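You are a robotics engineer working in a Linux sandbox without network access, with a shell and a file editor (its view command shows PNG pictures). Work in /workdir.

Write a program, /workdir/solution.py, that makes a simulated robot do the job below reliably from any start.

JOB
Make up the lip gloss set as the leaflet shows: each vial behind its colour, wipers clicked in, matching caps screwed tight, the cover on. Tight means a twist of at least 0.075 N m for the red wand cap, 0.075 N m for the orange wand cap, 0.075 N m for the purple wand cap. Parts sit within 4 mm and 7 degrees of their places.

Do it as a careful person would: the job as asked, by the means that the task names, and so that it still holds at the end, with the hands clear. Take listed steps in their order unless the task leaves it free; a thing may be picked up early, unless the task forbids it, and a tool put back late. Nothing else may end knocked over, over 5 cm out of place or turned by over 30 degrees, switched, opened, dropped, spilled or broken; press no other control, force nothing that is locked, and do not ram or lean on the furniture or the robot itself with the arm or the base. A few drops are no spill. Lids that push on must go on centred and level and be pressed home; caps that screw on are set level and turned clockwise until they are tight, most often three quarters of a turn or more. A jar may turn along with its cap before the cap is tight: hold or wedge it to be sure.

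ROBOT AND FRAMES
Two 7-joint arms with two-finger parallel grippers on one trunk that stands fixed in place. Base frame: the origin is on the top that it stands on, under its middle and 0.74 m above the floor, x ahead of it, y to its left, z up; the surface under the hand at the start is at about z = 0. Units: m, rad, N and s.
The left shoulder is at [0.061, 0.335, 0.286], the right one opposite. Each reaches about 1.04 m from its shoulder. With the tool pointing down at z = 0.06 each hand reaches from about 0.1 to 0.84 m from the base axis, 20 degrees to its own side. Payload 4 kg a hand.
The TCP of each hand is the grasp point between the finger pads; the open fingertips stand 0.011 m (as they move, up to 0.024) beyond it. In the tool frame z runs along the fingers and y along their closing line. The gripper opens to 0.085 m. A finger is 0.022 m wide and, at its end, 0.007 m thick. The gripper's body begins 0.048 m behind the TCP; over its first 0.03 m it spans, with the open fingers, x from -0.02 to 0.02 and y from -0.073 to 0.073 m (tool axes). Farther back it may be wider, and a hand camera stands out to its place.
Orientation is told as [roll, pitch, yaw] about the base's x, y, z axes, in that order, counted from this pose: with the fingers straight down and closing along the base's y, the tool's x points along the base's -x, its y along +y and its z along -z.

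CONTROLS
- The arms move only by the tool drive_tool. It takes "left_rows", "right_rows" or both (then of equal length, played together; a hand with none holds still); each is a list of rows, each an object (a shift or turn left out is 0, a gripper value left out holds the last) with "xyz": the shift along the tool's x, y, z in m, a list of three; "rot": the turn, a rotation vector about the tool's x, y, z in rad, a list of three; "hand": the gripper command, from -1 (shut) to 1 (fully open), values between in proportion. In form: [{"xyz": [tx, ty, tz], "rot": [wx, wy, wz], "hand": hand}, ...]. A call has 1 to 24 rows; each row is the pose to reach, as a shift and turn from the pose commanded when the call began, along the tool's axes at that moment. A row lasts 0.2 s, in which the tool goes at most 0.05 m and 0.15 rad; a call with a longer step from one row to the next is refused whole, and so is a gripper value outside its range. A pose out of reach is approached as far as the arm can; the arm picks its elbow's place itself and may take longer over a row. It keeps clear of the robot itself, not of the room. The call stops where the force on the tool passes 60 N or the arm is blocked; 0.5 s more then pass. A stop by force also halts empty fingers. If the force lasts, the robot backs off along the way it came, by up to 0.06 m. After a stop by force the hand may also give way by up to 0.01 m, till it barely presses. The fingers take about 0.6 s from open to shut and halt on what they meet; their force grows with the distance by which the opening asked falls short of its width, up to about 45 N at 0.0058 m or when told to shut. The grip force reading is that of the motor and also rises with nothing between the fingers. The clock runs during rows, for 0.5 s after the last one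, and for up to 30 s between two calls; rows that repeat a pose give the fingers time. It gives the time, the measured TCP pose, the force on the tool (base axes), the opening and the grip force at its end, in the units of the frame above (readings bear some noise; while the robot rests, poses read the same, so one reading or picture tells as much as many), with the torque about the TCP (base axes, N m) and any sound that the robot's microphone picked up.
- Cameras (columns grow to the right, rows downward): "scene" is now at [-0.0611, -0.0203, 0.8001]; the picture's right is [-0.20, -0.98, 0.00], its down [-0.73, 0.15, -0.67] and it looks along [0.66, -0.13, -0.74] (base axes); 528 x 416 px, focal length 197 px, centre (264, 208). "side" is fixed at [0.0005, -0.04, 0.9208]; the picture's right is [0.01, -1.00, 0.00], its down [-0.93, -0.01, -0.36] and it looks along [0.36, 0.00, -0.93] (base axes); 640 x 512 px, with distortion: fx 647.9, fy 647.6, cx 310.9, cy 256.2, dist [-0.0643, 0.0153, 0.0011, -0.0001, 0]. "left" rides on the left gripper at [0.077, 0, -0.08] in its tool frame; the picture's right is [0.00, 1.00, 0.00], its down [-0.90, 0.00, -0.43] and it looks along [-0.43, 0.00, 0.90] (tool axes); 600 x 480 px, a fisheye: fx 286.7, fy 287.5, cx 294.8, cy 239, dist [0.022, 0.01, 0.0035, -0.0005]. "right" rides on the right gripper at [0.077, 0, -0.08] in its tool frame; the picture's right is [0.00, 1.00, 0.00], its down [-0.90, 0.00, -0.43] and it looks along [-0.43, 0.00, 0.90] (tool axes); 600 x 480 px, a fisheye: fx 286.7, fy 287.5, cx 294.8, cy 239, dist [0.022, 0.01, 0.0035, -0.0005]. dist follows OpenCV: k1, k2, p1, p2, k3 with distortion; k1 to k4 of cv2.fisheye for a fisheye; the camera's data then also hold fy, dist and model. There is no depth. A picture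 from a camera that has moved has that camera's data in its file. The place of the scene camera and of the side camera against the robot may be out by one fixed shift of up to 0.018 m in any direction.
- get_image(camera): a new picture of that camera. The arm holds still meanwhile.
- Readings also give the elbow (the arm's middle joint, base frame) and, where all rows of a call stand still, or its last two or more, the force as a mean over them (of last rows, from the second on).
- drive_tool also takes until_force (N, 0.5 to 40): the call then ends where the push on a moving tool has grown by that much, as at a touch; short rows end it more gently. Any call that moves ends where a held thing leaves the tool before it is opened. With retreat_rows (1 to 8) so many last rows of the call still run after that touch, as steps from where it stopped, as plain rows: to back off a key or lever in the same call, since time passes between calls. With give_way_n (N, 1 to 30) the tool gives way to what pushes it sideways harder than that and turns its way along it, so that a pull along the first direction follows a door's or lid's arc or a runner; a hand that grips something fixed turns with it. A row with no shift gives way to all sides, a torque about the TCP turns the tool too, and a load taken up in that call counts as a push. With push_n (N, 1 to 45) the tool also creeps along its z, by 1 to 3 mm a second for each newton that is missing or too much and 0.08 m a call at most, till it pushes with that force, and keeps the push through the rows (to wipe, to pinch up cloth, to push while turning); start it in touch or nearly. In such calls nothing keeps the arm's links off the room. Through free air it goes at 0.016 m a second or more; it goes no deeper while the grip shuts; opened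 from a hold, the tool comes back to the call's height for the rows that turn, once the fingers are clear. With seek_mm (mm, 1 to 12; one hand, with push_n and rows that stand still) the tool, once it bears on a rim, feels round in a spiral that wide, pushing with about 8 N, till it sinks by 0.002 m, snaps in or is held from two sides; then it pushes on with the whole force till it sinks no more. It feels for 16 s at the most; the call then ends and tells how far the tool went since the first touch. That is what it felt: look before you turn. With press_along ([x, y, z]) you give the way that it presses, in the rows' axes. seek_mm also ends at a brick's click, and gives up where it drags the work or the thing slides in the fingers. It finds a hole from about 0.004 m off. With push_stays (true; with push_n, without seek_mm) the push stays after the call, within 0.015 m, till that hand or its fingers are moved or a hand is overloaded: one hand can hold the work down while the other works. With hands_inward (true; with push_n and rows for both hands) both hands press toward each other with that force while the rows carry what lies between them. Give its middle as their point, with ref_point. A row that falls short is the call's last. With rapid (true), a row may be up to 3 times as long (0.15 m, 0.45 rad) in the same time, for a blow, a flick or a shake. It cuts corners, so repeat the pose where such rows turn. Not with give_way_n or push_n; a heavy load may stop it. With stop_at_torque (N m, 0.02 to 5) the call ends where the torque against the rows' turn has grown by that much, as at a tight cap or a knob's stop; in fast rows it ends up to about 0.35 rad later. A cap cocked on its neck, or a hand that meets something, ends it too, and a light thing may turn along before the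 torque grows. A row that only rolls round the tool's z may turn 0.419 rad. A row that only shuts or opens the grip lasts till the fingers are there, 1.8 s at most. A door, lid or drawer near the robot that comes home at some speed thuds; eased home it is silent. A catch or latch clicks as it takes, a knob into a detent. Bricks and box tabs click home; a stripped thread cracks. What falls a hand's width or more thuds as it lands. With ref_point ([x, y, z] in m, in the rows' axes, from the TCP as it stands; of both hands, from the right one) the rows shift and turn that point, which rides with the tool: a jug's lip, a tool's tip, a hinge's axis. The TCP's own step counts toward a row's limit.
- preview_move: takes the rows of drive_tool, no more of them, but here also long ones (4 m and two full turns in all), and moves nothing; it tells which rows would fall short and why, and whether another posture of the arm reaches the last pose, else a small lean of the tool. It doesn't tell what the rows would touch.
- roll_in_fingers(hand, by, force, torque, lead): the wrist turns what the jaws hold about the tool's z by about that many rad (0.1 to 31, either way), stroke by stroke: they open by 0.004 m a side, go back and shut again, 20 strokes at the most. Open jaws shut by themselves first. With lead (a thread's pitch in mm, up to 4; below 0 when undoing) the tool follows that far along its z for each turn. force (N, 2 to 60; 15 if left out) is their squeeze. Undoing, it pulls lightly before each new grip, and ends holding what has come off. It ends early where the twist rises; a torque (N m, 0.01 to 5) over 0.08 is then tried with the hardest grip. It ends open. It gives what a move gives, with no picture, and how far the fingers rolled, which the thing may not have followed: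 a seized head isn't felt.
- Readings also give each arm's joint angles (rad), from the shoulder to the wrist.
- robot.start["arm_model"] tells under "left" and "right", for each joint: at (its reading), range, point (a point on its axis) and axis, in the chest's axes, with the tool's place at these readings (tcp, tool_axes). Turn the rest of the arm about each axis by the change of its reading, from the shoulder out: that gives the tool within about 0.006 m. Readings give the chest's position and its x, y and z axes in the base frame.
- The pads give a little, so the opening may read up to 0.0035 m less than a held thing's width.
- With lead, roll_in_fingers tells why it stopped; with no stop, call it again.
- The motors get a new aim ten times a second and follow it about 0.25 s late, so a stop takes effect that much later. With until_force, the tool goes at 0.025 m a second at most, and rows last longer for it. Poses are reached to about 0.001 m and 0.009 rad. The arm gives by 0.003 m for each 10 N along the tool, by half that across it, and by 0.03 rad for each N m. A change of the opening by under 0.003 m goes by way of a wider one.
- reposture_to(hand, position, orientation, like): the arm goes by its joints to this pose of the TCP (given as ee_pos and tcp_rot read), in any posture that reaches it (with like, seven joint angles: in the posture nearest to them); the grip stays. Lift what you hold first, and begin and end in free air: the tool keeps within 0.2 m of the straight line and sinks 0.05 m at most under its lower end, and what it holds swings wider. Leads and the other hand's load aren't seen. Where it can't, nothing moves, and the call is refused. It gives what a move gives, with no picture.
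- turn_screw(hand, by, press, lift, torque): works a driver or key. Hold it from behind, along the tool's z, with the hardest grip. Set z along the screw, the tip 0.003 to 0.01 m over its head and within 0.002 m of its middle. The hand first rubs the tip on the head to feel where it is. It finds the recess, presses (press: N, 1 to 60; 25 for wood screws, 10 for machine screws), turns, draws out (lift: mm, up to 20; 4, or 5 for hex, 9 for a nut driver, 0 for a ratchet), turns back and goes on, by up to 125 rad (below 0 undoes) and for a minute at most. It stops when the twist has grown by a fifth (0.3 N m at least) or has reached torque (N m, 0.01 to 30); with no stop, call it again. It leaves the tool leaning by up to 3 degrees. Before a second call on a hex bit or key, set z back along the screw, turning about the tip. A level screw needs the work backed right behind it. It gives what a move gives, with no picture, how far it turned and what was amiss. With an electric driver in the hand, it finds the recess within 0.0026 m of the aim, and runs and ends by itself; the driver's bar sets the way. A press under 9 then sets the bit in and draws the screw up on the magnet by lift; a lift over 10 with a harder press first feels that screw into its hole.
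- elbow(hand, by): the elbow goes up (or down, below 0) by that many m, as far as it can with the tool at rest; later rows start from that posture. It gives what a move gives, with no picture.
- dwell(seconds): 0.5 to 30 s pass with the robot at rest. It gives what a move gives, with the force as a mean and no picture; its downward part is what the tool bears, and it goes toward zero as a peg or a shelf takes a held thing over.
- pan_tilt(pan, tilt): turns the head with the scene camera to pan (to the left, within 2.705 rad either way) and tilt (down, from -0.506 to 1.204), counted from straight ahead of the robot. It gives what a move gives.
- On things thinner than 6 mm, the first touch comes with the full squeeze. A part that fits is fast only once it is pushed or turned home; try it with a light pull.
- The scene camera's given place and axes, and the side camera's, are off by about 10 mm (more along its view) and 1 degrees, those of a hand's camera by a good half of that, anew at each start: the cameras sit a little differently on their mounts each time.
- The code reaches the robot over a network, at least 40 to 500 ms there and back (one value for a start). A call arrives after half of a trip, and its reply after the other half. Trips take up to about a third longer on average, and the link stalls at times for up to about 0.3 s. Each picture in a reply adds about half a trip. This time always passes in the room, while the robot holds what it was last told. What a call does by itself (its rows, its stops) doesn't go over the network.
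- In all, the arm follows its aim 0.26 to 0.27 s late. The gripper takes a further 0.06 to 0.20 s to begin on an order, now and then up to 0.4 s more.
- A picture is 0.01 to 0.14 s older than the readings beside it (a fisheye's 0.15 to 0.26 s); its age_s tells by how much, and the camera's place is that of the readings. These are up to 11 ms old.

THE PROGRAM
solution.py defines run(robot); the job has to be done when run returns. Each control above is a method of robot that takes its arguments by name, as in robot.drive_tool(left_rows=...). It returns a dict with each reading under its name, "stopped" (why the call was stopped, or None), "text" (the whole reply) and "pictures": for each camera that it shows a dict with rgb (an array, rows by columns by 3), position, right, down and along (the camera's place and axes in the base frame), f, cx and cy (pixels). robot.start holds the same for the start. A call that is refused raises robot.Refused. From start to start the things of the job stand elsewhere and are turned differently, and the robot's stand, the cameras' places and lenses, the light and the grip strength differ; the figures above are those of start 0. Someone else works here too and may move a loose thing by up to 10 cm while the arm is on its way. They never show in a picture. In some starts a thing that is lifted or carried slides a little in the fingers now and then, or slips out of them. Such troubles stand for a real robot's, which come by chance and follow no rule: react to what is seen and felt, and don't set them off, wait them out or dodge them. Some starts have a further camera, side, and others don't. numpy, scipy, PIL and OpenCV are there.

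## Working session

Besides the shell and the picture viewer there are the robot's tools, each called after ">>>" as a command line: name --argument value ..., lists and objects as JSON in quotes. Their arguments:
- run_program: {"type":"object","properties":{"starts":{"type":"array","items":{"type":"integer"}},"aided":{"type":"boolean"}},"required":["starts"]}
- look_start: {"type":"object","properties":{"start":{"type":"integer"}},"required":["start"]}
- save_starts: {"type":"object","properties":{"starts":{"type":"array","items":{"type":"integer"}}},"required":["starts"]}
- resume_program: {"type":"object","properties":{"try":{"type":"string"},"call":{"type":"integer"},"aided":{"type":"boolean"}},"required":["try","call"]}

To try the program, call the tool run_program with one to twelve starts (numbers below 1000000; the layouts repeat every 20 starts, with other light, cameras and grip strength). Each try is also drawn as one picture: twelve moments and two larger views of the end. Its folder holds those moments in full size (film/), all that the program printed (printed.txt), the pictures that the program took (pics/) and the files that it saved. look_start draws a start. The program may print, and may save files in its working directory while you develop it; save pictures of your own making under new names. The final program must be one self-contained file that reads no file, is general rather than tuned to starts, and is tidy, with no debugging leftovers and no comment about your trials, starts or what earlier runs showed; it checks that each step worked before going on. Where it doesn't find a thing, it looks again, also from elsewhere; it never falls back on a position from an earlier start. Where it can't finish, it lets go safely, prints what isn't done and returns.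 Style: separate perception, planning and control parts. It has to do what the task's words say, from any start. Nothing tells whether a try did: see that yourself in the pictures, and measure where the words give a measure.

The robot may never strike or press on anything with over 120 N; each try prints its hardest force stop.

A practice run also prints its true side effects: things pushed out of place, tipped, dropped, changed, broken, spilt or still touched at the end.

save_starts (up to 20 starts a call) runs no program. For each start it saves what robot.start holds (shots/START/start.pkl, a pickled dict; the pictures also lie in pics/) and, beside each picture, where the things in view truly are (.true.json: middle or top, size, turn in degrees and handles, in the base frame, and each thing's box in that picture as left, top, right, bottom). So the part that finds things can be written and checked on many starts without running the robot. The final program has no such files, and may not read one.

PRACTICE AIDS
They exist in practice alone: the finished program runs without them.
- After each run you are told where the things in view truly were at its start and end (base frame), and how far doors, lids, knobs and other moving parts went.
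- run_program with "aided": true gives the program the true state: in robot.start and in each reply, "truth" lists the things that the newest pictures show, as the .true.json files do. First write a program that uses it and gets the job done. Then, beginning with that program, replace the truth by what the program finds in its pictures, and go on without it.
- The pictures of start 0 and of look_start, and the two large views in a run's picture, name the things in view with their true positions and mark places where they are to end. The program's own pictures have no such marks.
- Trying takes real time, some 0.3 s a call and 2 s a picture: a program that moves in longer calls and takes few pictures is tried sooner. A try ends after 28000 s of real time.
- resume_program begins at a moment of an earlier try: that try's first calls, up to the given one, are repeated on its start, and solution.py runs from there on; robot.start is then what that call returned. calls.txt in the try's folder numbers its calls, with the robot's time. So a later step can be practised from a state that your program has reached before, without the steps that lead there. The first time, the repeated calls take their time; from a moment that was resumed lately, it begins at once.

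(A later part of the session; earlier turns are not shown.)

```bash
cd /workdir/dev && cat p0_head.py p1_see.py
```

```text
"""Make up the lip gloss set: vials into the stand, wipers clicked in, caps screwed tight, cover on.

Perception fits the parts' outlines to pictures of the hand cameras, whose mounts are calibrated
on the stand.  Planning chooses the hand, the grasp and the path.  Control drives the arms.
The job ties them together and checks each step by sight and by touch.

Poses are 4 x 4 matrices in the base frame; units are m, rad and N.
"""
import copy
import itertools
from contextlib import contextmanager, suppress
from dataclasses import dataclass, replace
from functools import cached_property, partial

import cv2
import numpy as np
from scipy.ndimage import gaussian_filter1d
from scipy.spatial.transform import Rotation

# ======================================================================================
# Dimensions
# ======================================================================================

COLOURS = ("red", "orange", "purple")
SIDES = ("left", "right")

BOARD_TOP = 0.009
BOARD_RIM = 0.007
VIAL_FELT_HALF = (0.093, 0.073)
WAND_FELT_HALF = (0.093, 0.083)
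PEGS = ((-0.055, 0.038), (0.0, 0.038), (0.055, 0.038))
PEG_RADIUS = 0.002
PEG_TOP = 0.017
RACK_TOP = 0.064
RACK_CORNERS = ((-0.078, -0.060, 0.0), (0.078, -0.030, RACK_TOP))

LEAFLET_HALF = 0.21
LEAFLET_HEIGHT = 0.305
LEAFLET_LEAN = np.radians(30)
LEAFLET_DEPTH = 0.193

STAND_HALF = (0.062, 0.018)
STAND_TOP = 0.030
PLINTH_HALF = (0.069, 0.025)
PLINTH_TOP = 0.012
SOCKET_HALF = 0.0115
SOCKET_FLOOR = 0.013
SOCKETS = (-0.042, 0.0, 0.042)
LABEL_LEVEL = 0.020

VIAL_HALF = 0.0109
VIAL_SHOULDER = 0.060
VIAL_HEIGHT = 0.070
NECK_RADIUS = 0.0074
NECK_BORE = 0.0058

WIPER_RADIUS = 0.0072
WIPER_BORE = 0.0045
WIPER_BODY = 0.0056
WIPER_FOOT = 0.0037
WIPER_TAPER = 0.0071
WIPER_FLANGE = 0.0122
WIPER_HEIGHT = 0.015
WIPER_SEAT = 0.058

CAP_RADIUS = 0.0109
CAP_HEIGHT = 0.0306
CAP_BAND = 0.004
CAP_RESTING = 0.0656
CAP_SEAT = 0.0604
THREAD_PITCH = 0.003
WAND_RADIUS = 0.0019
WAND_LENGTH = 0.050

COVER_HALF = (0.065, 0.021)
COVER_HEIGHT = 0.098
COVER_WALL = 0.002
BADGE_RADIUS = 0.009

FULL_OPENING = 0.085
CAMERA_PLACE = (0.077, 0.0, -0.080)
CAMERA_PITCH = np.radians(25.5)

# ======================================================================================
# Geometry
# ======================================================================================

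UP = np.array([0.0, 0.0, 1.0])
TOOL_DOWN = np.diag([-1.0, 1.0, -1.0, 1.0])


def frame(position=(0, 0, 0), rotation=np.eye(3)):
    pose = np.eye(4)
    pose[:3, :3], pose[:3, 3] = rotation, position
    return pose


def shift(x=0.0, y=0.0, z=0.0):
    return frame((x, y, z))


def turn(x=0.0, y=0.0, z=0.0):
    """The turn by a rotation vector."""
    return frame(rotation=Rotation.from_rotvec([x, y, z]).as_matrix())


def inverse(pose):
    return frame(-pose[:3, :3].T @ pose[:3, 3], pose[:3, :3].T)


def apply(pose, points):
    return np.asarray(points, float) @ pose[:3, :3].T + pose[:3, 3]


def rotation_vector(pose):
    return Rotation.from_matrix(pose[:3, :3]).as_rotvec()


def nudged(pose, step):
    """The pose after a shift and a turn (six numbers) along its own axes."""
    return pose @ shift(*step[:3]) @ turn(*step[3:])


def raised(pose, height):
    return shift(z=height) @ pose


def heading(pose):
    return np.arctan2(pose[1, 0], pose[0, 0])


def tilt(pose):
    return np.arccos(np.clip(pose[2, 2], -1, 1))


def fall_line(pose):
    """The heading toward which a tilted pose leans."""
    return np.arctan2(pose[1, 2], pose[0, 2] + 1e-6)


def on_table(pose):
    return shift(*pose[:2, 3]) @ turn(z=heading(pose))


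def length(vectors):
    return np.linalg.norm(vectors, axis=-1)


def unit(vectors):
    return vectors / (length(vectors)[..., None] + 1e-12)


def ramp(values, low, high):
    return np.clip((values - low) / (high - low), 0, 1)


def tool_pose(position, yaw=0.0, lean=0.0, roll=0.0):
    """A tool pose counted from straight down; a positive lean brings the camera on top."""
    return frame(position, Rotation.from_euler("xyz", [roll, lean, yaw]).as_matrix()) @ TOOL_DOWN


def tool_angles(pose):
    """Yaw, lean and roll of a tool pose."""
    return Rotation.from_matrix((pose @ TOOL_DOWN)[:3, :3]).as_euler("xyz")[::-1]


def fingertip_reach(opening):
    """How far the fingertips stand beyond the TCP; they swing forward as the gripper shuts."""
    return 0.024 - 0.057 + np.sqrt(0.057 ** 2 - (opening / 2 - 0.006) ** 2)


@dataclass
class Box:
    """A box between two corners that are given in its own frame."""
    pose: np.ndarray
    low: tuple
    high: tuple

    def moved(self, pose):
        return Box(pose @ self.pose, self.low, self.high)

    def grown(self, margin):
        return Box(self.pose, np.subtract(self.low, margin), np.add(self.high, margin))

    def corners(self):
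        return apply(self.pose, list(itertools.product(*zip(self.low, self.high))))

    def distance(self, points):
        """Distance of each point from the box, below zero inside it."""
        local = apply(inverse(self.pose), points)
        beyond = np.maximum(np.subtract(self.low, local), local - self.high)
        return length(np.maximum(beyond, 0)) + np.minimum(beyond.max(-1), 0)

    def hides(self, eye, points):
        """For each point, whether the box lies between it and the eye."""
        to_local = inverse(self.pose)
        start = apply(to_local, eye)
        way = apply(to_local, points) - start + 1e-12
        first, second = (self.low - start) / way, (self.high - start) / way
        enter, leave = np.minimum(first, second).max(-1), np.maximum(first, second).min(-1)
        return (enter < leave) & (enter < 1) & (leave > 0)


def block(half_x, half_y, bottom, top):
    return Box(np.eye(4), (-half_x, -half_y, bottom), (half_x, half_y, top))


def circle(radius, z, count=28):
    angles = np.linspace(0, 2 * np.pi, count, endpoint=False)
    return np.c_[radius * np.cos(angles), radius * np.sin(angles), np.full(count, z)]


def rectangle(half_x, half_y, z, x=0.0):
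    return np.array([(x + i * half_x, j * half_y, z) for i, j in ((1, 1), (-1, 1), (-1, -1), (1, -1))])


def cylinder(radius, bottom, top):
    return np.r_[circle(radius, bottom), circle(radius, top)]


def bevelled(box, bevel):
    """The corners of a box whose edges are cut back."""
    insets = bevel * (1 - np.eye(3))
    return np.concatenate([Box(box.pose, box.low + inset, box.high - inset).corners() for inset in insets])


def lattice(*axes):
    return np.array(list(itertools.product(*axes)), float)


def spins(count):
    """Evenly spaced turns about the z axis."""
    return [turn(z=2 * np.pi * k / count) for k in range(count)]


def finger_boxes(opening):
    """The fingers and the gripper's palm, in the tool frame."""
    gap, tip = opening / 2, fingertip_reach(opening)
    finger = [((-0.011, gap, tip - 0.038), (0.011, gap + 0.008, tip)),
              ((-0.011, gap + 0.008, tip - 0.038), (0.011, gap + 0.016, tip - 0.018)),
              ((-0.019, gap + 0.002, -0.048), (0.019, gap + 0.036, tip - 0.036))]
    boxes = [Box(spin, *corners) for spin in spins(2) for corners in finger]
    return boxes + [block(0.02, 0.073, -0.078, -0.048)]


# ======================================================================================
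# Perception: cameras and pictures
# ======================================================================================

TABLE_COLOUR = np.array([139.0, 120.0, 92.5])
HUES = {"red": (-17, 20), "orange": (-53, -24), "purple": (32, 80)}
CUES = {"light": (0.1, 0.5, 0.4),     # brightness, with white well above wood and copper
        "grey": (-1.33, 0.0, 2.0),    # zero on wood in any light, above it on paper and felt
        "cool": (-1.5, 0.0, 1.7),     # higher through the cover, whatever lies behind it
        "tint": (1.18, -2.0, 0.82)}   # zero on wood and on greys, above it on the gloss colours


class HandCamera:
    """A fisheye on a gripper.  Its mount and its colour balance are learnt during the run."""

    def __init__(self, picture):
        self.focal = np.array([picture["f"], picture["fy"]])
        self.centre = np.array([picture["cx"], picture["cy"]])
        self.size = picture["rgb"].shape[:2]
        self.warp = np.r_[np.asarray(picture["dist"])[::-1], 1.0]
        self.mount = shift(*CAMERA_PLACE) @ turn(y=-CAMERA_PITCH) @ turn(z=np.pi / 2)
        self.gain = None

    def balance(self, rgb):
        """Set the gains from the table's wood, which fills most of a picture from above."""
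        pixels = cv2.blur(rgb[:len(rgb) * 5 // 8], (5, 5)).reshape(-1, 3) + 1.0
        red, blue = np.log(pixels[:, [0, 2]] / pixels[:, [1]]).T
        lit = pixels[:, 1] > 30
        warmth = red - blue
        wood = lit & (abs(warmth - np.percentile(warmth[lit], 65)) < 0.15)
        level = np.median(pixels[wood, 1]) * np.exp([np.median(red[wood]), 0, np.median(blue[wood])])
        self.gain = (TABLE_COLOUR / level).astype(np.float32)

    def pixels(self, points):
        radius = length(points[..., :2]) + 1e-12
        angle = np.arctan2(radius, points[..., 2])
        scale = angle * np.polyval(self.warp, angle ** 2) / radius
        return self.centre + self.focal * points[..., :2] * scale[..., None]

    def rays(self, pixels):
        flat = (np.asarray(pixels, float) - self.centre) / self.focal
        angle = radius = length(flat)
        for _ in range(6):
            angle = radius / np.polyval(self.warp, angle ** 2)
        return np.concatenate([unit(flat) * np.sin(angle)[..., None], np.cos(angle)[..., None]], -1)


def sample(image, pixels):
    """Bilinear samples of an image at an array of pixel places."""
    grid = np.asarray(pixels, np.float32)
    rows = grid.reshape(len(grid), -1, 2)
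    values = cv2.remap(image, rows, None, cv2.INTER_LINEAR, borderMode=cv2.BORDER_REPLICATE)
    return values.reshape(grid.shape[:-1] + image.shape[2:])


class Viewpoint:
    """A hand camera at a tool pose, with the hand and its load in front of it."""

    def __init__(self, camera, tool, opening, load=()):
        self.camera, self.tool, self.opening = camera, tool, opening
        self.hand = [box.grown(0.0005).moved(tool) for box in finger_boxes(opening)]
        self.load = [box.moved(tool) for box in load]

    @property
    def pose(self):
        return self.tool @ self.camera.mount

    @property
    def eye(self):
        return self.pose[:3, 3]

    def project(self, points):
        return self.camera.pixels(apply(inverse(self.pose), points))

    def rays(self, pixels):
        return self.camera.rays(pixels) @ self.pose[:3, :3].T

    def shows(self, points, screens=()):
        """For each point, whether it is in the picture and behind neither the hand nor a screen."""
        pixels = self.project(points)
        rows, columns = self.camera.size
        seen = ((pixels > 4) & (pixels < (columns - 5, 0.88 * rows))).all(-1)
        seen &= length((pixels - self.camera.centre) / self.camera.focal) < 1.1
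        for box in (*self.hand, *self.load, *screens):
            seen &= ~box.hides(self.eye, points)
        return seen


class View(Viewpoint):
    """A picture with the viewpoint that it was taken from."""

    def __init__(self, camera, rgb, tool, opening, load=()):
        super().__init__(camera, tool, opening, load)
        if camera.gain is None:
            camera.balance(rgb)
        self.rgb = rgb.astype(np.float32) * camera.gain

    def unloaded(self):
        """The same view, in which the hand's load counts as hiding nothing."""
        view = copy.copy(self)
        view.load = []
        return view

    @cached_property
    def paint(self):
        """For white and for each gloss colour, how much each pixel looks like it (0 to 255)."""
        smooth = cv2.GaussianBlur(self.rgb, (0, 0), 0.7)
        logs = np.log(smooth + 3)
        red, blue = logs[..., 0] - logs[..., 1], logs[..., 2] - logs[..., 1]
        hue = np.degrees(np.arctan2(blue, red))
        vivid = ramp(red + 0.48 * blue, 0.08, 0.17) * ramp(logs.max(-1), np.log(28), np.log(40))
        paint = {colour: vivid * ramp(hue, low - 4, low) * ramp(hue, high + 4, high)
                 for colour, (low, high) in HUES.items()}
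        around = cv2.medianBlur(np.uint8(np.minimum(smooth[..., 2], 255)), 51)
        pale = (1 - vivid) * ramp(red - blue, 0.25, 0.15)
        paint["white"] = pale * ramp(smooth[..., 2] / (around + 10.0), 1.1, 1.3)
        return {name: np.uint8(255 * share) for name, share in paint.items()}

    @cached_property
    def haze(self):
        """The paints, blurred so that thin fringes fade and near misses still count."""
        return {name: cv2.GaussianBlur(share, (0, 0), 2.0) for name, share in self.paint.items()}


# ======================================================================================
# Perception: outlines and their fit to pictures
# ======================================================================================

@dataclass
class Stroke:
    """Directed edges in a thing's frame.  The cue names the image that is stronger on their
    left as seen; "any" stands for a change of colour of either sign."""
    starts: np.ndarray
    ends: np.ndarray
    cue: str

    def spread(self, counts):
        """So many points on each edge, with their directions."""
        counts = np.clip(counts, 1, 40).astype(int)
        edge = np.repeat(np.arange(len(counts)), counts)
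        share = np.concatenate([np.arange(1, count + 1) / (count + 1) for count in counts])
        ways = (self.ends - self.starts)[edge]
        return self.starts[edge] + share[:, None] * ways, ways

    def surrounds(self, eye, points):
        """For each point, whether the eye sees it inside this convex loop."""
        return ((points - eye) @ np.cross(self.ends - eye, self.starts - eye).T > 0).all(1)


def loop(corners, cue):
    return Stroke(corners, np.roll(corners, -1, 0), cue)


def silhouette(corners, eye, cue):
    """The outline of a convex body as seen from the eye."""
    along = unit(corners.mean(0) - eye)
    across = unit(np.cross(along, np.eye(3)[np.argmin(abs(along))]))
    rays = corners - eye
    flat = np.c_[rays @ across, rays @ np.cross(across, along)] / (rays @ along)[:, None]
    return loop(corners[cv2.convexHull(np.float32(1000 * flat), returnPoints=False).ravel()], cue)


@dataclass
class Shape:
    """What a thing looks like: strokes on its top, and the joint silhouette of convex bodies,
    each given as its corners and its cue.  Its riders are boxes that it carries and that hide parts of it.
    The strokes of a clear thing also show from behind."""
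    middle: tuple
    marks: tuple = ()
    bodies: tuple = ()
    riders: tuple = ()
    clear: bool = False

    def outline(self, eye, spacing=0.0105):
        """Points at an angular spacing, their directions and the cue, for each stroke in sight."""
        rims = [silhouette(corners, eye, cue) for corners, cue in self.bodies]
        facing = unit(eye - self.middle)[2]
        marks = self.marks if facing > 0.4 or self.clear and facing < 0 else ()
        for k, stroke in enumerate((*rims, *marks)):
            angles = length(unit(stroke.ends - eye) - unit(stroke.starts - eye))
            points, ways = stroke.spread(angles / spacing - 1)
            free = np.ones(len(points), bool)
            for rim in rims:
                if k < len(rims) and rim is not stroke:
                    free &= ~rim.surrounds(eye, points)
            yield points[free], ways[free], stroke.cue


@dataclass
class Edges:
    """Points of an outline (in the thing's frame) and the picture's edges matched to them."""
    view: View
    points: np.ndarray
    pixels: np.ndarray
    normals: np.ndarray
    found: np.ndarray

    def misses(self, pose):
        """How many pixels each point lies outside its edge."""
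        return ((self.view.project(apply(pose, self.points)) - self.pixels) * self.normals).sum(1)

    def slopes(self, pose, pivot):
        """How the misses change as the points shift and turn along the axes of a pivot pose."""
        points = apply(pose, self.points)
        moved = self.view.project(points[:, None] + 1e-5 * pivot[:3, :3].T)
        along = ((moved - self.view.project(points)[:, None]) * self.normals[:, None]).sum(-1) / 1e-5
        return np.c_[along, np.cross(apply(inverse(pivot), points), along)]


def nearest_edges(view, pixels, normals, cue, reach):
    """Along each normal, the offset of the likeliest edge within reach, and whether there is one."""
    per_pixel, margin = 4, 10
    offsets = np.arange(-int(reach * per_pixel) - margin, int(reach * per_pixel) + margin + 1) / per_pixel
    lines = pixels[:, None] + offsets[:, None] * normals[:, None]
    aside = np.c_[normals[:, 1], -normals[:, 0]][:, None]
    profiles = sum(sample(view.rgb, lines + k * aside) for k in (-1, 0, 1)) / 3
    fall = -gaussian_filter1d(profiles, 0.65 * per_pixel, axis=1, order=1) * per_pixel
    fall = length(fall) if cue == "any" else fall @ CUES.get(cue, CUES["tint"])
    peaks = (fall >= np.roll(fall, 1, 1)) & (fall > np.roll(fall, -1, 1)) & (abs(offsets) <= reach)
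    peaks &= fall > {"light": 4.0, "any": 2.5}.get(cue, 2.0)
    if cue in COLOURS:
        paint = sample(view.paint[cue], lines) / 255
        tint = paint * (profiles @ CUES["tint"]) / (profiles.sum(-1) + 1)
        (paint_in, paint_out), (tint_in, tint_out) = ((np.roll(a, 6, 1), np.roll(a, -margin, 1)) for a in (paint, tint))
        peaks &= (paint_in - paint_out > 0.3) | (paint_in > 0.9) & (tint_out < 0.6 * tint_in)
    merit = peaks * np.sqrt(abs(fall)) * np.exp(-0.5 * (offsets / reach) ** 2)
    rows, best = np.arange(len(pixels)), merit.argmax(1)
    before, at, after = (fall[rows, best + k] for k in (-1, 0, 1))
    between = np.clip(0.5 * (before - after) / np.minimum(before - 2 * at + after, -1e-6), -1, 1)
    return offsets[best] + between / per_pixel, merit[rows, best] > 0


def match_edges(view, shape, pose, reach, screens=()):
    columns = [[np.zeros((0, 3))], [np.zeros((0, 2))], [np.zeros((0, 2))], [np.zeros(0, bool)]]
    screens = [*screens, *(box.moved(pose) for box in shape.riders)]
    for points, ways, cue in shape.outline(apply(inverse(pose), view.eye)):
        seen = view.shows(apply(pose, points), screens)
        if seen.any():
            points, ways = points[seen], ways[seen]
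            pixels = view.project(apply(pose, points))
            tangents = unit(view.project(apply(pose, points + 1e-3 * ways)) - pixels)
            normals = np.c_[-tangents[:, 1], tangents[:, 0]]
            offsets, found = nearest_edges(view, pixels, normals, cue, reach)
            for column, values in zip(columns, (points, pixels + offsets[:, None] * normals, normals, found)):
                column.append(values)
    return Edges(view, *map(np.concatenate, columns))


@dataclass
class Fit:
    """A fitted pose with the edges that each view offered."""
    pose: np.ndarray
    edges: list

    @cached_property
    def hits(self):
        """For each view, which of its outline points lie on an edge."""
        limits = [max(1.2, 0.0005 * e.view.camera.focal[0] / length(e.view.eye - self.pose[:3, 3]))
                  for e in self.edges]
        return [e.found & (abs(e.misses(self.pose)) < limit) for e, limit in zip(self.edges, limits)]

    @property
    def support(self):
        """The share of the visible outline that lies on edges."""
        hits = np.concatenate(self.hits)
        return hits.sum() / max(len(hits), 16)

    @property
    def witnesses(self):
        """How many views bear the pose out."""
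        return sum(hits.sum() >= max(8, 0.4 * len(hits)) for hits in self.hits)


def freedom(across=0.02, height=1e-5, tip=1e-5, spin=0.3):
    """How far a fit may shift and turn a thing, as standard deviations along level axes."""
    return np.array([across, across, height, tip, tip, spin])


def robust_step(slopes, misses, scale, gone, allowed):
    """One Gauss-Newton step that discounts stray edges and holds to a prior."""
    weights = 1 / (1 + (misses / scale) ** 2)
    prior = 1 / allowed ** 2
    normal = slopes.T @ (weights[:, None] * slopes) + np.diag(prior)
    return -np.linalg.solve(normal, slopes.T @ (weights * misses) + prior * gone)


def fit_shape(shape, guess, views, allowed, screens=(), reach=8.0, axes=np.eye(3)):
    """Move a shape from a guess until its outline lies on the views' edges.
    It may shift and turn about its middle, along the given axes, as far as allowed."""
    pivot = frame(apply(guess, shape.middle), axes)
    held, gone = inverse(pivot) @ guess, np.zeros(6)
    reaches = [r for r in (24, 16, 12, 8, 8, 5, 3, 2, 2) if r <= reach]
    for span in reaches:
        edges = [match_edges(view, shape, pivot @ held, span, screens) for view in views]
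        for _ in range(3):
            misses = np.concatenate([e.misses(pivot @ held)[e.found] for e in edges])
            slopes = np.concatenate([e.slopes(pivot @ held, pivot)[e.found] for e in edges])
            step = robust_step(slopes, misses, max(0.4, span / 4), gone, allowed)
            pivot, gone = nudged(pivot, step), gone + step
    return Fit(pivot @ held, edges)


def calibrate_mount(camera, shape, fits):
    """Refine a camera's mount from fits of the resting stand in single views from several poses.
    Returns the stand's pose, or None, with the mount unchanged, if the views disagree."""
    stand, first_mount = on_table(fits[-1].pose), camera.mount
    flips = [turn(z=np.pi * (np.cos(heading(fit.pose) - heading(stand)) < 0)) for fit in fits]
    edges = [match_edges(fit.edges[0].view, shape, fit.pose @ flip, 2) for fit, flip in zip(fits, flips)]
    allowed, gone = np.r_[freedom(0.1, spin=1.0), [0.02] * 6], np.zeros(12)
    for scale in (30, 10, 3, 1, 0.7, 0.5, 0.5, 0.5):
        misses = np.concatenate([e.misses(stand)[e.found] for e in edges])
        slopes = np.concatenate([np.c_[e.slopes(stand, stand), -e.slopes(stand, e.view.pose)][e.found]
                                 for e in edges])
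        step = robust_step(slopes, misses, scale, gone, allowed)
        stand, camera.mount, gone = nudged(stand, step[:6]), nudged(camera.mount, step[6:]), gone + step
        if scale <= 1:
            edges = [match_edges(e.view, shape, stand, 3) for e in edges]
    if min(hits.sum() / max(len(hits), 1) for hits in Fit(stand, edges).hits) < 0.5:
        camera.mount = first_mount
        return None
    return stand
```

```bash
cd /workdir/dev && cat p2_find.py
```

```text
# ======================================================================================
# Perception: the things and how to find them
# ======================================================================================

TUMBLING = freedom(height=0.01, tip=0.2)


@dataclass
class Model:
    """One sort of thing, which mostly stands at one of its levels.  Things with patches (each a paint and
    points that show it) are found by their blobs, at any of their tilts; the others by the marks on their top."""
    kind: str
    standing: Shape
    boxes: list
    symmetry: int
    allowed: np.ndarray
    bare: Shape = None
    patches: tuple = ()
    tilts: tuple = ()
    levels: tuple = (0.0,)
    headings: tuple = tuple(np.radians(np.arange(0, 180, 4)))
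    least_support: float = 0.5
    tumbles: tuple = ()

    @property
    def sure_support(self):
        return 0.5 + self.least_support / 2

    @property
    def axis(self):
        """The ends of its pieces along its axis."""
        return lattice([0], [0], [z for box in self.boxes for z in (box.low[2], box.high[2])])

    @property
    def lying(self):
        """Its pose when it lies on its side with its middle over the origin."""
        return (shift(z=self.boxes[0].high[0]) @ turn(y=np.radians(self.tilts[0]))
                @ shift(z=-self.standing.middle[2]))

    def resting(self, attitude):
        """Its pose on the table, over the origin, when it is turned in a given way."""
        corners = np.concatenate([box.moved(attitude).corners() for box in self.boxes])
        return shift(*-corners.mean(0)[:2], -corners[:, 2].min()) @ attitude

    def shape(self, pose):
        """Upright, a thing's lower parts are hidden or in shadow; otherwise it shows in full."""
        return self.bare if self.bare and tilt(pose) > 0.3 else self.standing

    def settled(self, pose):
        """The pose, laid flat on the table or a board if it is nearly so.  Shadow makes a lying thing look higher."""
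        for level in (0, BOARD_TOP) if self.tilts and tilt(pose) > 1 else ():
            flat = shift(*apply(pose, self.standing.middle)[:2], level) @ turn(z=fall_line(pose)) @ self.lying
            above = apply(pose, self.axis)[:, 2] - apply(flat, self.axis)[:, 2]
            if -0.002 < above.min() and above.max() < 0.0055:
                return flat
        return pose

    def can_rest(self, pose, supports):
        """Whether a pose is above the table and, for a fallen thing, on it or on one of some boxes."""
        lowest = min(box.moved(pose).corners()[:, 2].min() for box in self.boxes)
        beneath = apply(pose, self.axis) - (self.boxes[0].high[1] + 0.007) * UP
        return lowest > -0.015 and (tilt(pose) < 0.3 or lowest < BOARD_TOP + 0.007
                                    or any(box.distance(beneath).min() < 0.002 for box in supports))


def vial_model(colour):
    boxes = [block(VIAL_HALF, VIAL_HALF, 0, VIAL_SHOULDER), block(NECK_RADIUS, NECK_RADIUS, 0, VIAL_HEIGHT)]
    middle = (0, 0, VIAL_SHOULDER / 2)
    bodies = ((bevelled(boxes[0], 0.0011), colour), (cylinder(NECK_RADIUS, VIAL_SHOULDER, VIAL_HEIGHT), "any"))
    bore = loop(circle(NECK_BORE, VIAL_HEIGHT, 20)[::-1], "light")
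    patches = ((colour, lattice((-0.008, 0.008), (-0.008, 0.008), (0.004, 0.02, 0.04, 0.054))),
               ("white", circle(0.007, VIAL_HEIGHT - 0.002, 8)))
    return Model("vial", Shape(middle, (bore,), bodies), boxes, 4, freedom(height=0.01, tip=0.02),
                 Shape(middle, (), bodies), patches, (90, 60, 30), (BOARD_TOP,))


def wiper_model():
    bore = loop(circle(WIPER_BORE, WIPER_HEIGHT, 20)[::-1], "light")
    middle = (0, 0, WIPER_FLANGE)
    ring = Shape(middle, (loop(circle(WIPER_RADIUS, WIPER_HEIGHT), "light"), bore))
    body = np.r_[circle(WIPER_FOOT, 0), cylinder(WIPER_BODY, WIPER_TAPER, WIPER_FLANGE)]
    bare = Shape(middle, (bore,), ((cylinder(WIPER_RADIUS, WIPER_FLANGE, WIPER_HEIGHT), "any"), (body, "any")))
    return Model("wiper", ring, [block(WIPER_RADIUS, WIPER_RADIUS, 0, WIPER_HEIGHT)], 12,
                 freedom(height=0.01, tip=0.03, spin=1e-5), bare, (("white", circle(WIPER_BODY, 0.014, 8)),),
                 (79, 40, 180), (BOARD_TOP, SOCKET_FLOOR + WIPER_SEAT), least_support=0.6)


def cap_model(colour):
    middle = (0, 0, CAP_HEIGHT / 2)
    bodies = ((cylinder(CAP_RADIUS, CAP_BAND, CAP_HEIGHT), colour), (cylinder(CAP_RADIUS, 0, CAP_BAND), "any"),
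              (cylinder(WAND_RADIUS, -WAND_LENGTH, 0)[::2], "any"))
    boxes = [block(CAP_RADIUS, CAP_RADIUS, 0, CAP_HEIGHT), block(WAND_RADIUS, WAND_RADIUS, -WAND_LENGTH, 0)]
    patches = ((colour, cylinder(0.008, 0.007, 0.028)[::4]), ("white", lattice([0], [0], np.arange(-0.046, 0, 0.006))))
    return Model("cap", Shape(middle, (), bodies[:2]), boxes, 12, freedom(height=0.01, tip=0.01, spin=1e-5),
                 Shape(middle, (), bodies), patches, (90, 78, 55, 30, 105, 130), (RACK_TOP, SOCKET_FLOOR + CAP_RESTING))


def cover_model():
    box, top = block(*COVER_HALF, 0, COVER_HEIGHT), loop(rectangle(*COVER_HALF, COVER_HEIGHT), "any")
    badge = loop(circle(BADGE_RADIUS, COVER_HEIGHT, 90), "any")
    standing = Shape((0, 0, COVER_HEIGHT), (top, badge), ((box.corners(), "any"),))
    bare = Shape((0, 0, COVER_HEIGHT / 2), (badge,), ((box.corners(), "cool"),), clear=True)
    return Model("cover", standing, [box], 2, freedom(height=0.01, tip=0.02), bare, levels=(0.001, BOARD_TOP + 0.001),
                 tumbles=(turn(y=np.pi / 2), turn(y=np.pi), turn(x=np.pi / 2)))


def stand_model():
    sockets = [loop(rectangle(SOCKET_HALF, SOCKET_HALF, STAND_TOP, x)[::-1], "light") for x in SOCKETS]
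    plinth = loop(rectangle(*PLINTH_HALF, PLINTH_TOP), "any")
    shape = Shape((0, 0, STAND_TOP), (loop(rectangle(*STAND_HALF, STAND_TOP), "grey"), *sockets, plinth))
    boxes = [block(*STAND_HALF, 0, STAND_TOP), block(*PLINTH_HALF, 0, PLINTH_TOP)]
    return Model("stand", shape, boxes, 2, freedom(), shape, least_support=0.55)


def board_model(felt_half, *fittings):
    shape = Shape((0, 0, BOARD_TOP), (loop(rectangle(*felt_half, BOARD_TOP), "grey"),))
    boxes = [block(*np.add(felt_half, BOARD_RIM), 0, BOARD_TOP), *fittings]
    return Model("board", shape, boxes, 2, freedom(), least_support=0.35)


def leaflet_model():
    """The leaflet's frame lies in the middle of its foot, with x pointing away from its reader."""
    lean = turn(y=LEAFLET_LEAN)
    edge = apply(lean, [(0, y * LEAFLET_HALF, z * LEAFLET_HEIGHT / 3) for y, z in ((1, 1), (1, 0), (-1, 0), (-1, 1))])
    boxes = [Box(lean, (0, -LEAFLET_HALF, 0), (0.02, LEAFLET_HALF, LEAFLET_HEIGHT)),
             Box(np.eye(4), (0.07, -LEAFLET_HALF, 0), (LEAFLET_DEPTH, LEAFLET_HALF, 0.11))]
    return Model("leaflet", Shape((0, 0, 0), (Stroke(edge[:-1], edge[1:], "grey"),)), boxes, 1, freedom(),
                 headings=tuple(np.radians(np.arange(-15, 16))), least_support=0.2)


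def refine(model, guess, views, screens=(), reach=8.0):
    """Fit a thing at rest, from a guess at its pose.  Unless the views speak against it, one that is nearly
    upright is set upright, and back on its usual level if it seems to have sunk in."""
    allowed = model.allowed if tilt(guess) < 0.3 else TUMBLING
    fit = fit_shape(model.shape(guess), guess, views, allowed, screens, reach)
    if model.shape(fit.pose) is not model.shape(guess):
        fit = fit_shape(model.shape(fit.pose), fit.pose, views, allowed, screens, 3)
    if tilt(fit.pose) > 0.1 or model.allowed[2] < 0.001:
        return fit
    middle = model.standing.middle
    pose = shift(*apply(fit.pose, middle) - middle) @ turn(z=heading(fit.pose))
    allowed = model.allowed * (1, 1, 1, 1e-4, 1e-4, 1)
    if 0 < model.levels[0] - pose[2, 3] < 0.005:
        pose[2, 3], allowed[2] = model.levels[0], 1e-5
    upright = fit_shape(model.standing, pose, views, allowed, screens, 5)
    return upright if tilt(fit.pose) < 1.5 * model.allowed[3] or upright.support > fit.support - 0.05 else fit


def refine_held(model, guess, view, screens, overlap):
    """Fit a thing between the fingers, where it may have swivelled, or slid down by as much as they overlap it.
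    A changed pose has to fit clearly better.  Glossy faces mirror the table there, so any tint counts as colour."""
    def merit(fit):
        change = inverse(guess) @ fit.pose
        doubt = 2 * ramp(abs(change[2, 3]), 0, 0.007) + 1.6 * ramp(tilt(change) + 20 * length(change[:2, 3]), 0.01, 0.02)
        return fit.support - doubt / np.sqrt(np.clip(len(fit.hits[0]), 16, 120))

    def best_fit(guesses, allowed, reach):
        return max((fit_shape(shape, pose, [view], np.array(allowed), screens, reach, axes) for pose in guesses), key=merit)

    shape = replace(model.bare, bodies=[(body, "tint" if cue in COLOURS else cue) for body, cue in model.bare.bodies])
    axes = turn(z=np.arctan2(-view.tool[0, 1], view.tool[1, 1]))[:3, :3]
    slid = best_fit([raised(guess, -slide) for slide in np.arange(-0.004, overlap, 0.004)],
                    (0.0001, 0.0001, 0.005, 0.002, 0.002, 0.002), 8)
    swivels = [view.tool @ turn(y=angle) @ inverse(view.tool) for angle in (0, -0.08, 0.08)]
    swivelled = best_fit([swivel @ pose for swivel in swivels for pose in (guess, slid.pose)],
                         (0.002, 0.0001, 0.005, 0.002, 0.1, 0.002), 12)
    return max(slid, swivelled, key=merit) if swivelled.support > 0.6 else slid


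def paint_share(views, paint, points, screens=()):
    """How much of those points (along the last axis) that the views show has the paint."""
    seen = np.array([view.shows(points, screens) for view in views])
    shares = np.array([sample(view.haze[paint], view.project(points)) for view in views]) / 255
    return (shares * seen).sum((0, -1)) / np.maximum(seen.sum((0, -1)), 1)


def believable(model, fit, screens, expected):
    """Whether a fit has the right paint and can rest there.  Unless it is where expected, two views must bear it out."""
    views = [edges.view for edges in fit.edges]
    unmoved = expected is not None and length(apply(fit.pose, model.axis) - apply(expected, model.axis)).max() < 0.003
    painted = all(paint_share(views, paint, apply(fit.pose, points)) > 0.3 for paint, points in model.patches[:1])
    if model.tumbles:
        badge = replace(model.bare, bodies=())
        painted = Fit(fit.pose, [match_edges(view, badge, fit.pose, 2, screens) for view in views]).support > 0.4
    borne_out = fit.support >= model.least_support and fit.witnesses >= (1 if unmoved else 2)
    return painted and borne_out and model.can_rest(fit.pose, screens)


def blob_rays(view, paint):
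    """Rays to the middles of those blobs of a paint that have the size of a part."""
    _, _, stats, middles = cv2.connectedComponentsWithStats(np.uint8(view.haze[paint] > 100))
    widths, areas = stats[:, 2:4].max(1), stats[:, 4]
    return view.rays(middles[(areas > 25) & (widths < (50 if paint == "white" else 200))])


def blob_places(views, paint, screens):
    """Points over the table where the rays to blobs meet, those that most views agree on first."""
    points = np.zeros((0, 3))
    for (a, first), (b, second) in itertools.combinations([(view, blob_rays(view, paint)) for view in views], 2):
        first, second = np.broadcast_arrays(first[:, None], second)
        normal, apart = np.cross(first, second), b.eye - a.eye
        s, t = ((np.cross(apart, rays) * normal).sum(-1) / (length(normal) ** 2 + 1e-9) for rays in (second, first))
        on_first, on_second = a.eye + s[..., None] * first, b.eye + t[..., None] * second
        meet = (length(normal) > 0.12) & (length(on_first - on_second) < 0.009)
        meet &= (np.minimum(s, t) > 0.06) & (np.maximum(s, t) < 0.45)
        points = np.r_[points, (on_first + on_second)[meet] / 2]
    points = points[(points[:, 2] > -0.012) & (points[:, 2] < 0.13)]
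    for box in screens:
        points = points[box.distance(points) > 0]
    places = []
    while len(points):
        near = length(points[:, None] - points) < 0.009
        members = near[near.sum(1).argmax()]
        places.append(np.median(points[members], 0))
        points = points[~members]
    return places


def upright_guesses(model, place):
    """Poses of an upright thing with its middle at a place, or over the level nearest to that."""
    foot = place[2] - model.standing.middle[2]
    level = min(model.levels, key=lambda level: abs(level - foot))
    return [shift(*place[:2], z) @ spin for z in ((level, foot) if abs(level - foot) > 0.004 else (level,))
            for spin in spins(16)[:4 if model.symmetry == 4 else 1]]


def fallen_guesses(model, place, views, screens):
    """Poses of a fallen thing with its middle at a place; of a thing with two paints, those that suit them best."""
    poses = [shift(*place) @ spin @ turn(y=np.radians(degrees)) @ shift(*np.negative(model.standing.middle))
             for degrees in model.tilts for spin in spins(1 if degrees == 180 else 8 if len(model.patches) == 1 else 48)]
    poses = [pose for pose in poses if model.can_rest(pose, screens)]
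    if not poses or len(model.patches) == 1:
        return poses
    close = nearest_views(views, place, screens)
    main, other = (paint_share(close, paint, np.array([apply(pose, points) for pose in poses]), screens)
                   for paint, points in model.patches)
    return [poses[k] for k in np.argsort(-main - other / 2)[:4] if main[k] > 0.3]


MAP_CELL = 0.002
MAP_GRID = np.stack(np.meshgrid(np.arange(-0.05, 0.72, MAP_CELL), np.arange(-0.62, 0.74, MAP_CELL), [0.0],
                                indexing="ij"), -1)[:, :, 0]
DIRECTIONS = np.arange(16) * np.pi / 8


def edge_maps(views, cue, height):
    """For each direction, a map of how well the views agree on such an edge at a given height."""
    totals = np.zeros((len(DIRECTIONS), *MAP_GRID.shape[:2]), np.float32)
    counts = np.zeros(MAP_GRID.shape[:2], np.float32)
    for view in views:
        middle = (view.eye[:2] - MAP_GRID[0, 0, :2]) / MAP_CELL
        radius = 1.2 * (view.eye[2] - height) / MAP_CELL
        window = tuple(slice(max(0, int(m - radius)), int(m + radius)) for m in middle)
        points = MAP_GRID[window] + (0, 0, height)
        seen = view.shows(points)
        smooth = cv2.GaussianBlur(view.rgb @ np.float32(CUES.get(cue, CUES["grey"])), (0, 0), 1.0)
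        fall = -np.stack(np.gradient(sample(smooth, view.project(points))), -1)
        strength, angle = ramp(length(fall), 2, 7) * seen, np.arctan2(fall[..., 1], fall[..., 0])
        for total, direction in zip(totals, DIRECTIONS):
            agreement = np.cos(angle - np.float32(direction))
            edges = strength * ramp(abs(agreement) if cue == "any" else agreement, 0.85, 0.95)
            total[window] += seen * cv2.dilate(np.float32(edges), np.ones((3, 3)))
        counts[window] += seen
    return (totals + 0.02) / (counts + 0.1)


def mark_guesses(model, views, near=None, spacings=(0.008, 0.008, 0.2)):
    """Likely poses of an upright thing: where the marks on its top best match the views' edges."""
    top, marks = model.standing.middle[2], model.standing.marks
    points, ways = map(np.concatenate, zip(*(m.spread(length(m.ends - m.starts) / 0.007) for m in marks)))
    distinct = [k for k in np.unique(np.round(points / 0.003), axis=0, return_index=True)[1] if points[k, 2] == top]
    points, ways = points[distinct], ways[distinct]
    rows, columns = MAP_GRID.shape[:2]
    border = int(length(points[:, :2]).max() / MAP_CELL) + 2
    best, poses = np.zeros((rows, columns), np.float32), np.zeros((rows, columns, 2))
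    for level in model.levels:
        maps = np.pad(edge_maps(views, marks[0].cue, level + top), ((0,), (border,), (border,)))
        for angle in model.headings:
            cells = np.round(apply(turn(z=angle), points)[:, :2] / MAP_CELL).astype(int) + border
            normals = np.round((np.arctan2(-ways[:, 0], ways[:, 1]) + angle) / DIRECTIONS[1]).astype(int)
            score = np.zeros_like(best)
            for (row, column), normal in zip(cells, normals % len(DIRECTIONS)):
                score += maps[normal, row:row + rows, column:column + columns]
            score = cv2.blur(score, (3, 3))
            poses[score > best] = level, angle
            best = np.maximum(best, score)
    if near is not None:
        best *= length(MAP_GRID[..., :2] - near[:2]) < 0.13
    guesses = []
    for spacing in (*spacings, 0.0):
        cell = np.unravel_index(best.argmax(), best.shape)
        guesses.append(shift(*MAP_GRID[cell][:2], poses[cell][0]) @ turn(z=poses[cell][1]))
        best *= length(MAP_GRID - MAP_GRID[cell]) > spacing
    return guesses


def tumbled_guesses(model, tumble, views, screens, near):
    """The likeliest pose of a clear box that has tumbled onto another face, both ways round."""
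    resting, outline = model.resting(tumble), replace(model.bare, marks=())
    size = model.boxes[0].moved(resting).corners().max(0)
    face = Shape((0, 0, size[2]), (loop(rectangle(*size), "cool"),))
    places = mark_guesses(replace(model, standing=face, levels=(0.002, 0.012)), views, near, [0.025] * 7)
    fits = [fit_shape(outline, place @ resting, nearest_views(views, place[:3, 3], screens), TUMBLING, screens, 24)
            for place in places]
    best = max(fits, key=lambda fit: np.sum(np.concatenate(fit.hits) - 0.5))
    return [best.pose @ inverse(resting) @ spin @ resting for spin in spins(2)]


def nearest_views(views, point, screens=(), count=4):
    """The views that show a point best."""
    def cost(view):
        return length(view.eye - point) + 1.0 * ~view.shows([point])[0] + 0.2 * ~view.shows([point], screens)[0]
    return sorted(views, key=cost)[:count]


def search(model, views, screens, barred, expected=None, near=None):
    """The best fit of a thing outside the barred boxes, or None.
    The expected pose gets the benefit of the doubt, then upright ones."""
    def batches():
        if expected is not None:
            yield [expected], 0.15
        if model.patches:
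            places = blob_places(views, model.patches[0][0], screens)[:6]
            yield from ((upright_guesses(model, place), 0.05) for place in places)
            yield from ((fallen_guesses(model, place, views, screens), 0.0) for place in places)
        else:
            yield mark_guesses(model, views, near), 0.0
            yield from ((tumbled_guesses(model, tumble, views, screens, near), 0.0) for tumble in model.tumbles[::-1])

    best, merit = None, 0.0
    for guesses, bonus in batches():
        for guess in guesses:
            fit = refine(model, guess, nearest_views(views, apply(guess, model.standing.middle), screens), screens)
            free = all(box.distance(apply(fit.pose, model.shape(fit.pose).middle)) > 0 for box in barred)
            if free and believable(model, fit, screens, expected) and fit.support + bonus > merit:
                best, merit = fit, fit.support + bonus
        if best and best.support > model.sure_support:
            break
    return best


def sight_stand(model, view, near=None):
    """Fit the stand in one view of a camera whose mount is still in doubt."""
    allowed = freedom(height=0.01, tip=0.02)
    return max((fit_shape(model.standing, guess, [view], allowed) for guess in mark_guesses(model, [view], near)),
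               key=lambda fit: fit.support)


def sight_leaflet(model, views):
    """The leaflet's pose.  Unlike other long edges, its foot has paper behind it and wood beside that."""
    def paper(pose, across):
        points = apply(pose @ turn(y=LEAFLET_LEAN), lattice([0], LEAFLET_HALF * np.array(across), (0.02, 0.05, 0.08)))
        colours = np.concatenate([sample(view.rgb, view.project(points))[view.shows(points)] for view in views])
        return (np.sum(colours @ CUES["grey"] > 25) + 1) / (len(colours) + 2)

    guesses = mark_guesses(model, views)
    contrasts = np.array([paper(pose, np.linspace(-0.9, 0.9, 10)) - paper(pose, (-1.2, -1.1, 1.1, 1.2))
                          for pose in guesses])
    return guesses[np.argmax(contrasts > contrasts.max() - 0.1)]


def read_labels(stand, views, screens=()):
    """How clearly labels show on a stand's front face, and their colours from left to right.
    They are compared with the white between them, which lies in the same light."""
    places = sorted((*SOCKETS, SOCKETS[0] / 2, SOCKETS[2] / 2))
    points = apply(stand, [lattice(x + np.linspace(-0.005, 0.005, 5), [-STAND_HALF[1]], [LABEL_LEVEL])
                           for x in places])
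    facing = [view for view in views
              if unit(apply(inverse(stand), view.eye))[1] < -0.22 and view.shows(points, screens).all()]
    if not facing:
        return 0.0, None
    logs = np.log(np.median([sample(view.rgb, view.project(points)).mean(1) for view in facing], 0) + 3)
    labels = logs[::2] - logs[1::2].mean(0)
    red, blue = (labels[:, [0, 2]] - labels[:, [1]]).T
    by_hue = sorted(COLOURS, key=HUES.get)
    return np.median(red + 0.48 * blue), [by_hue[rank] for rank in np.arctan2(blue, red).argsort().argsort()]
```

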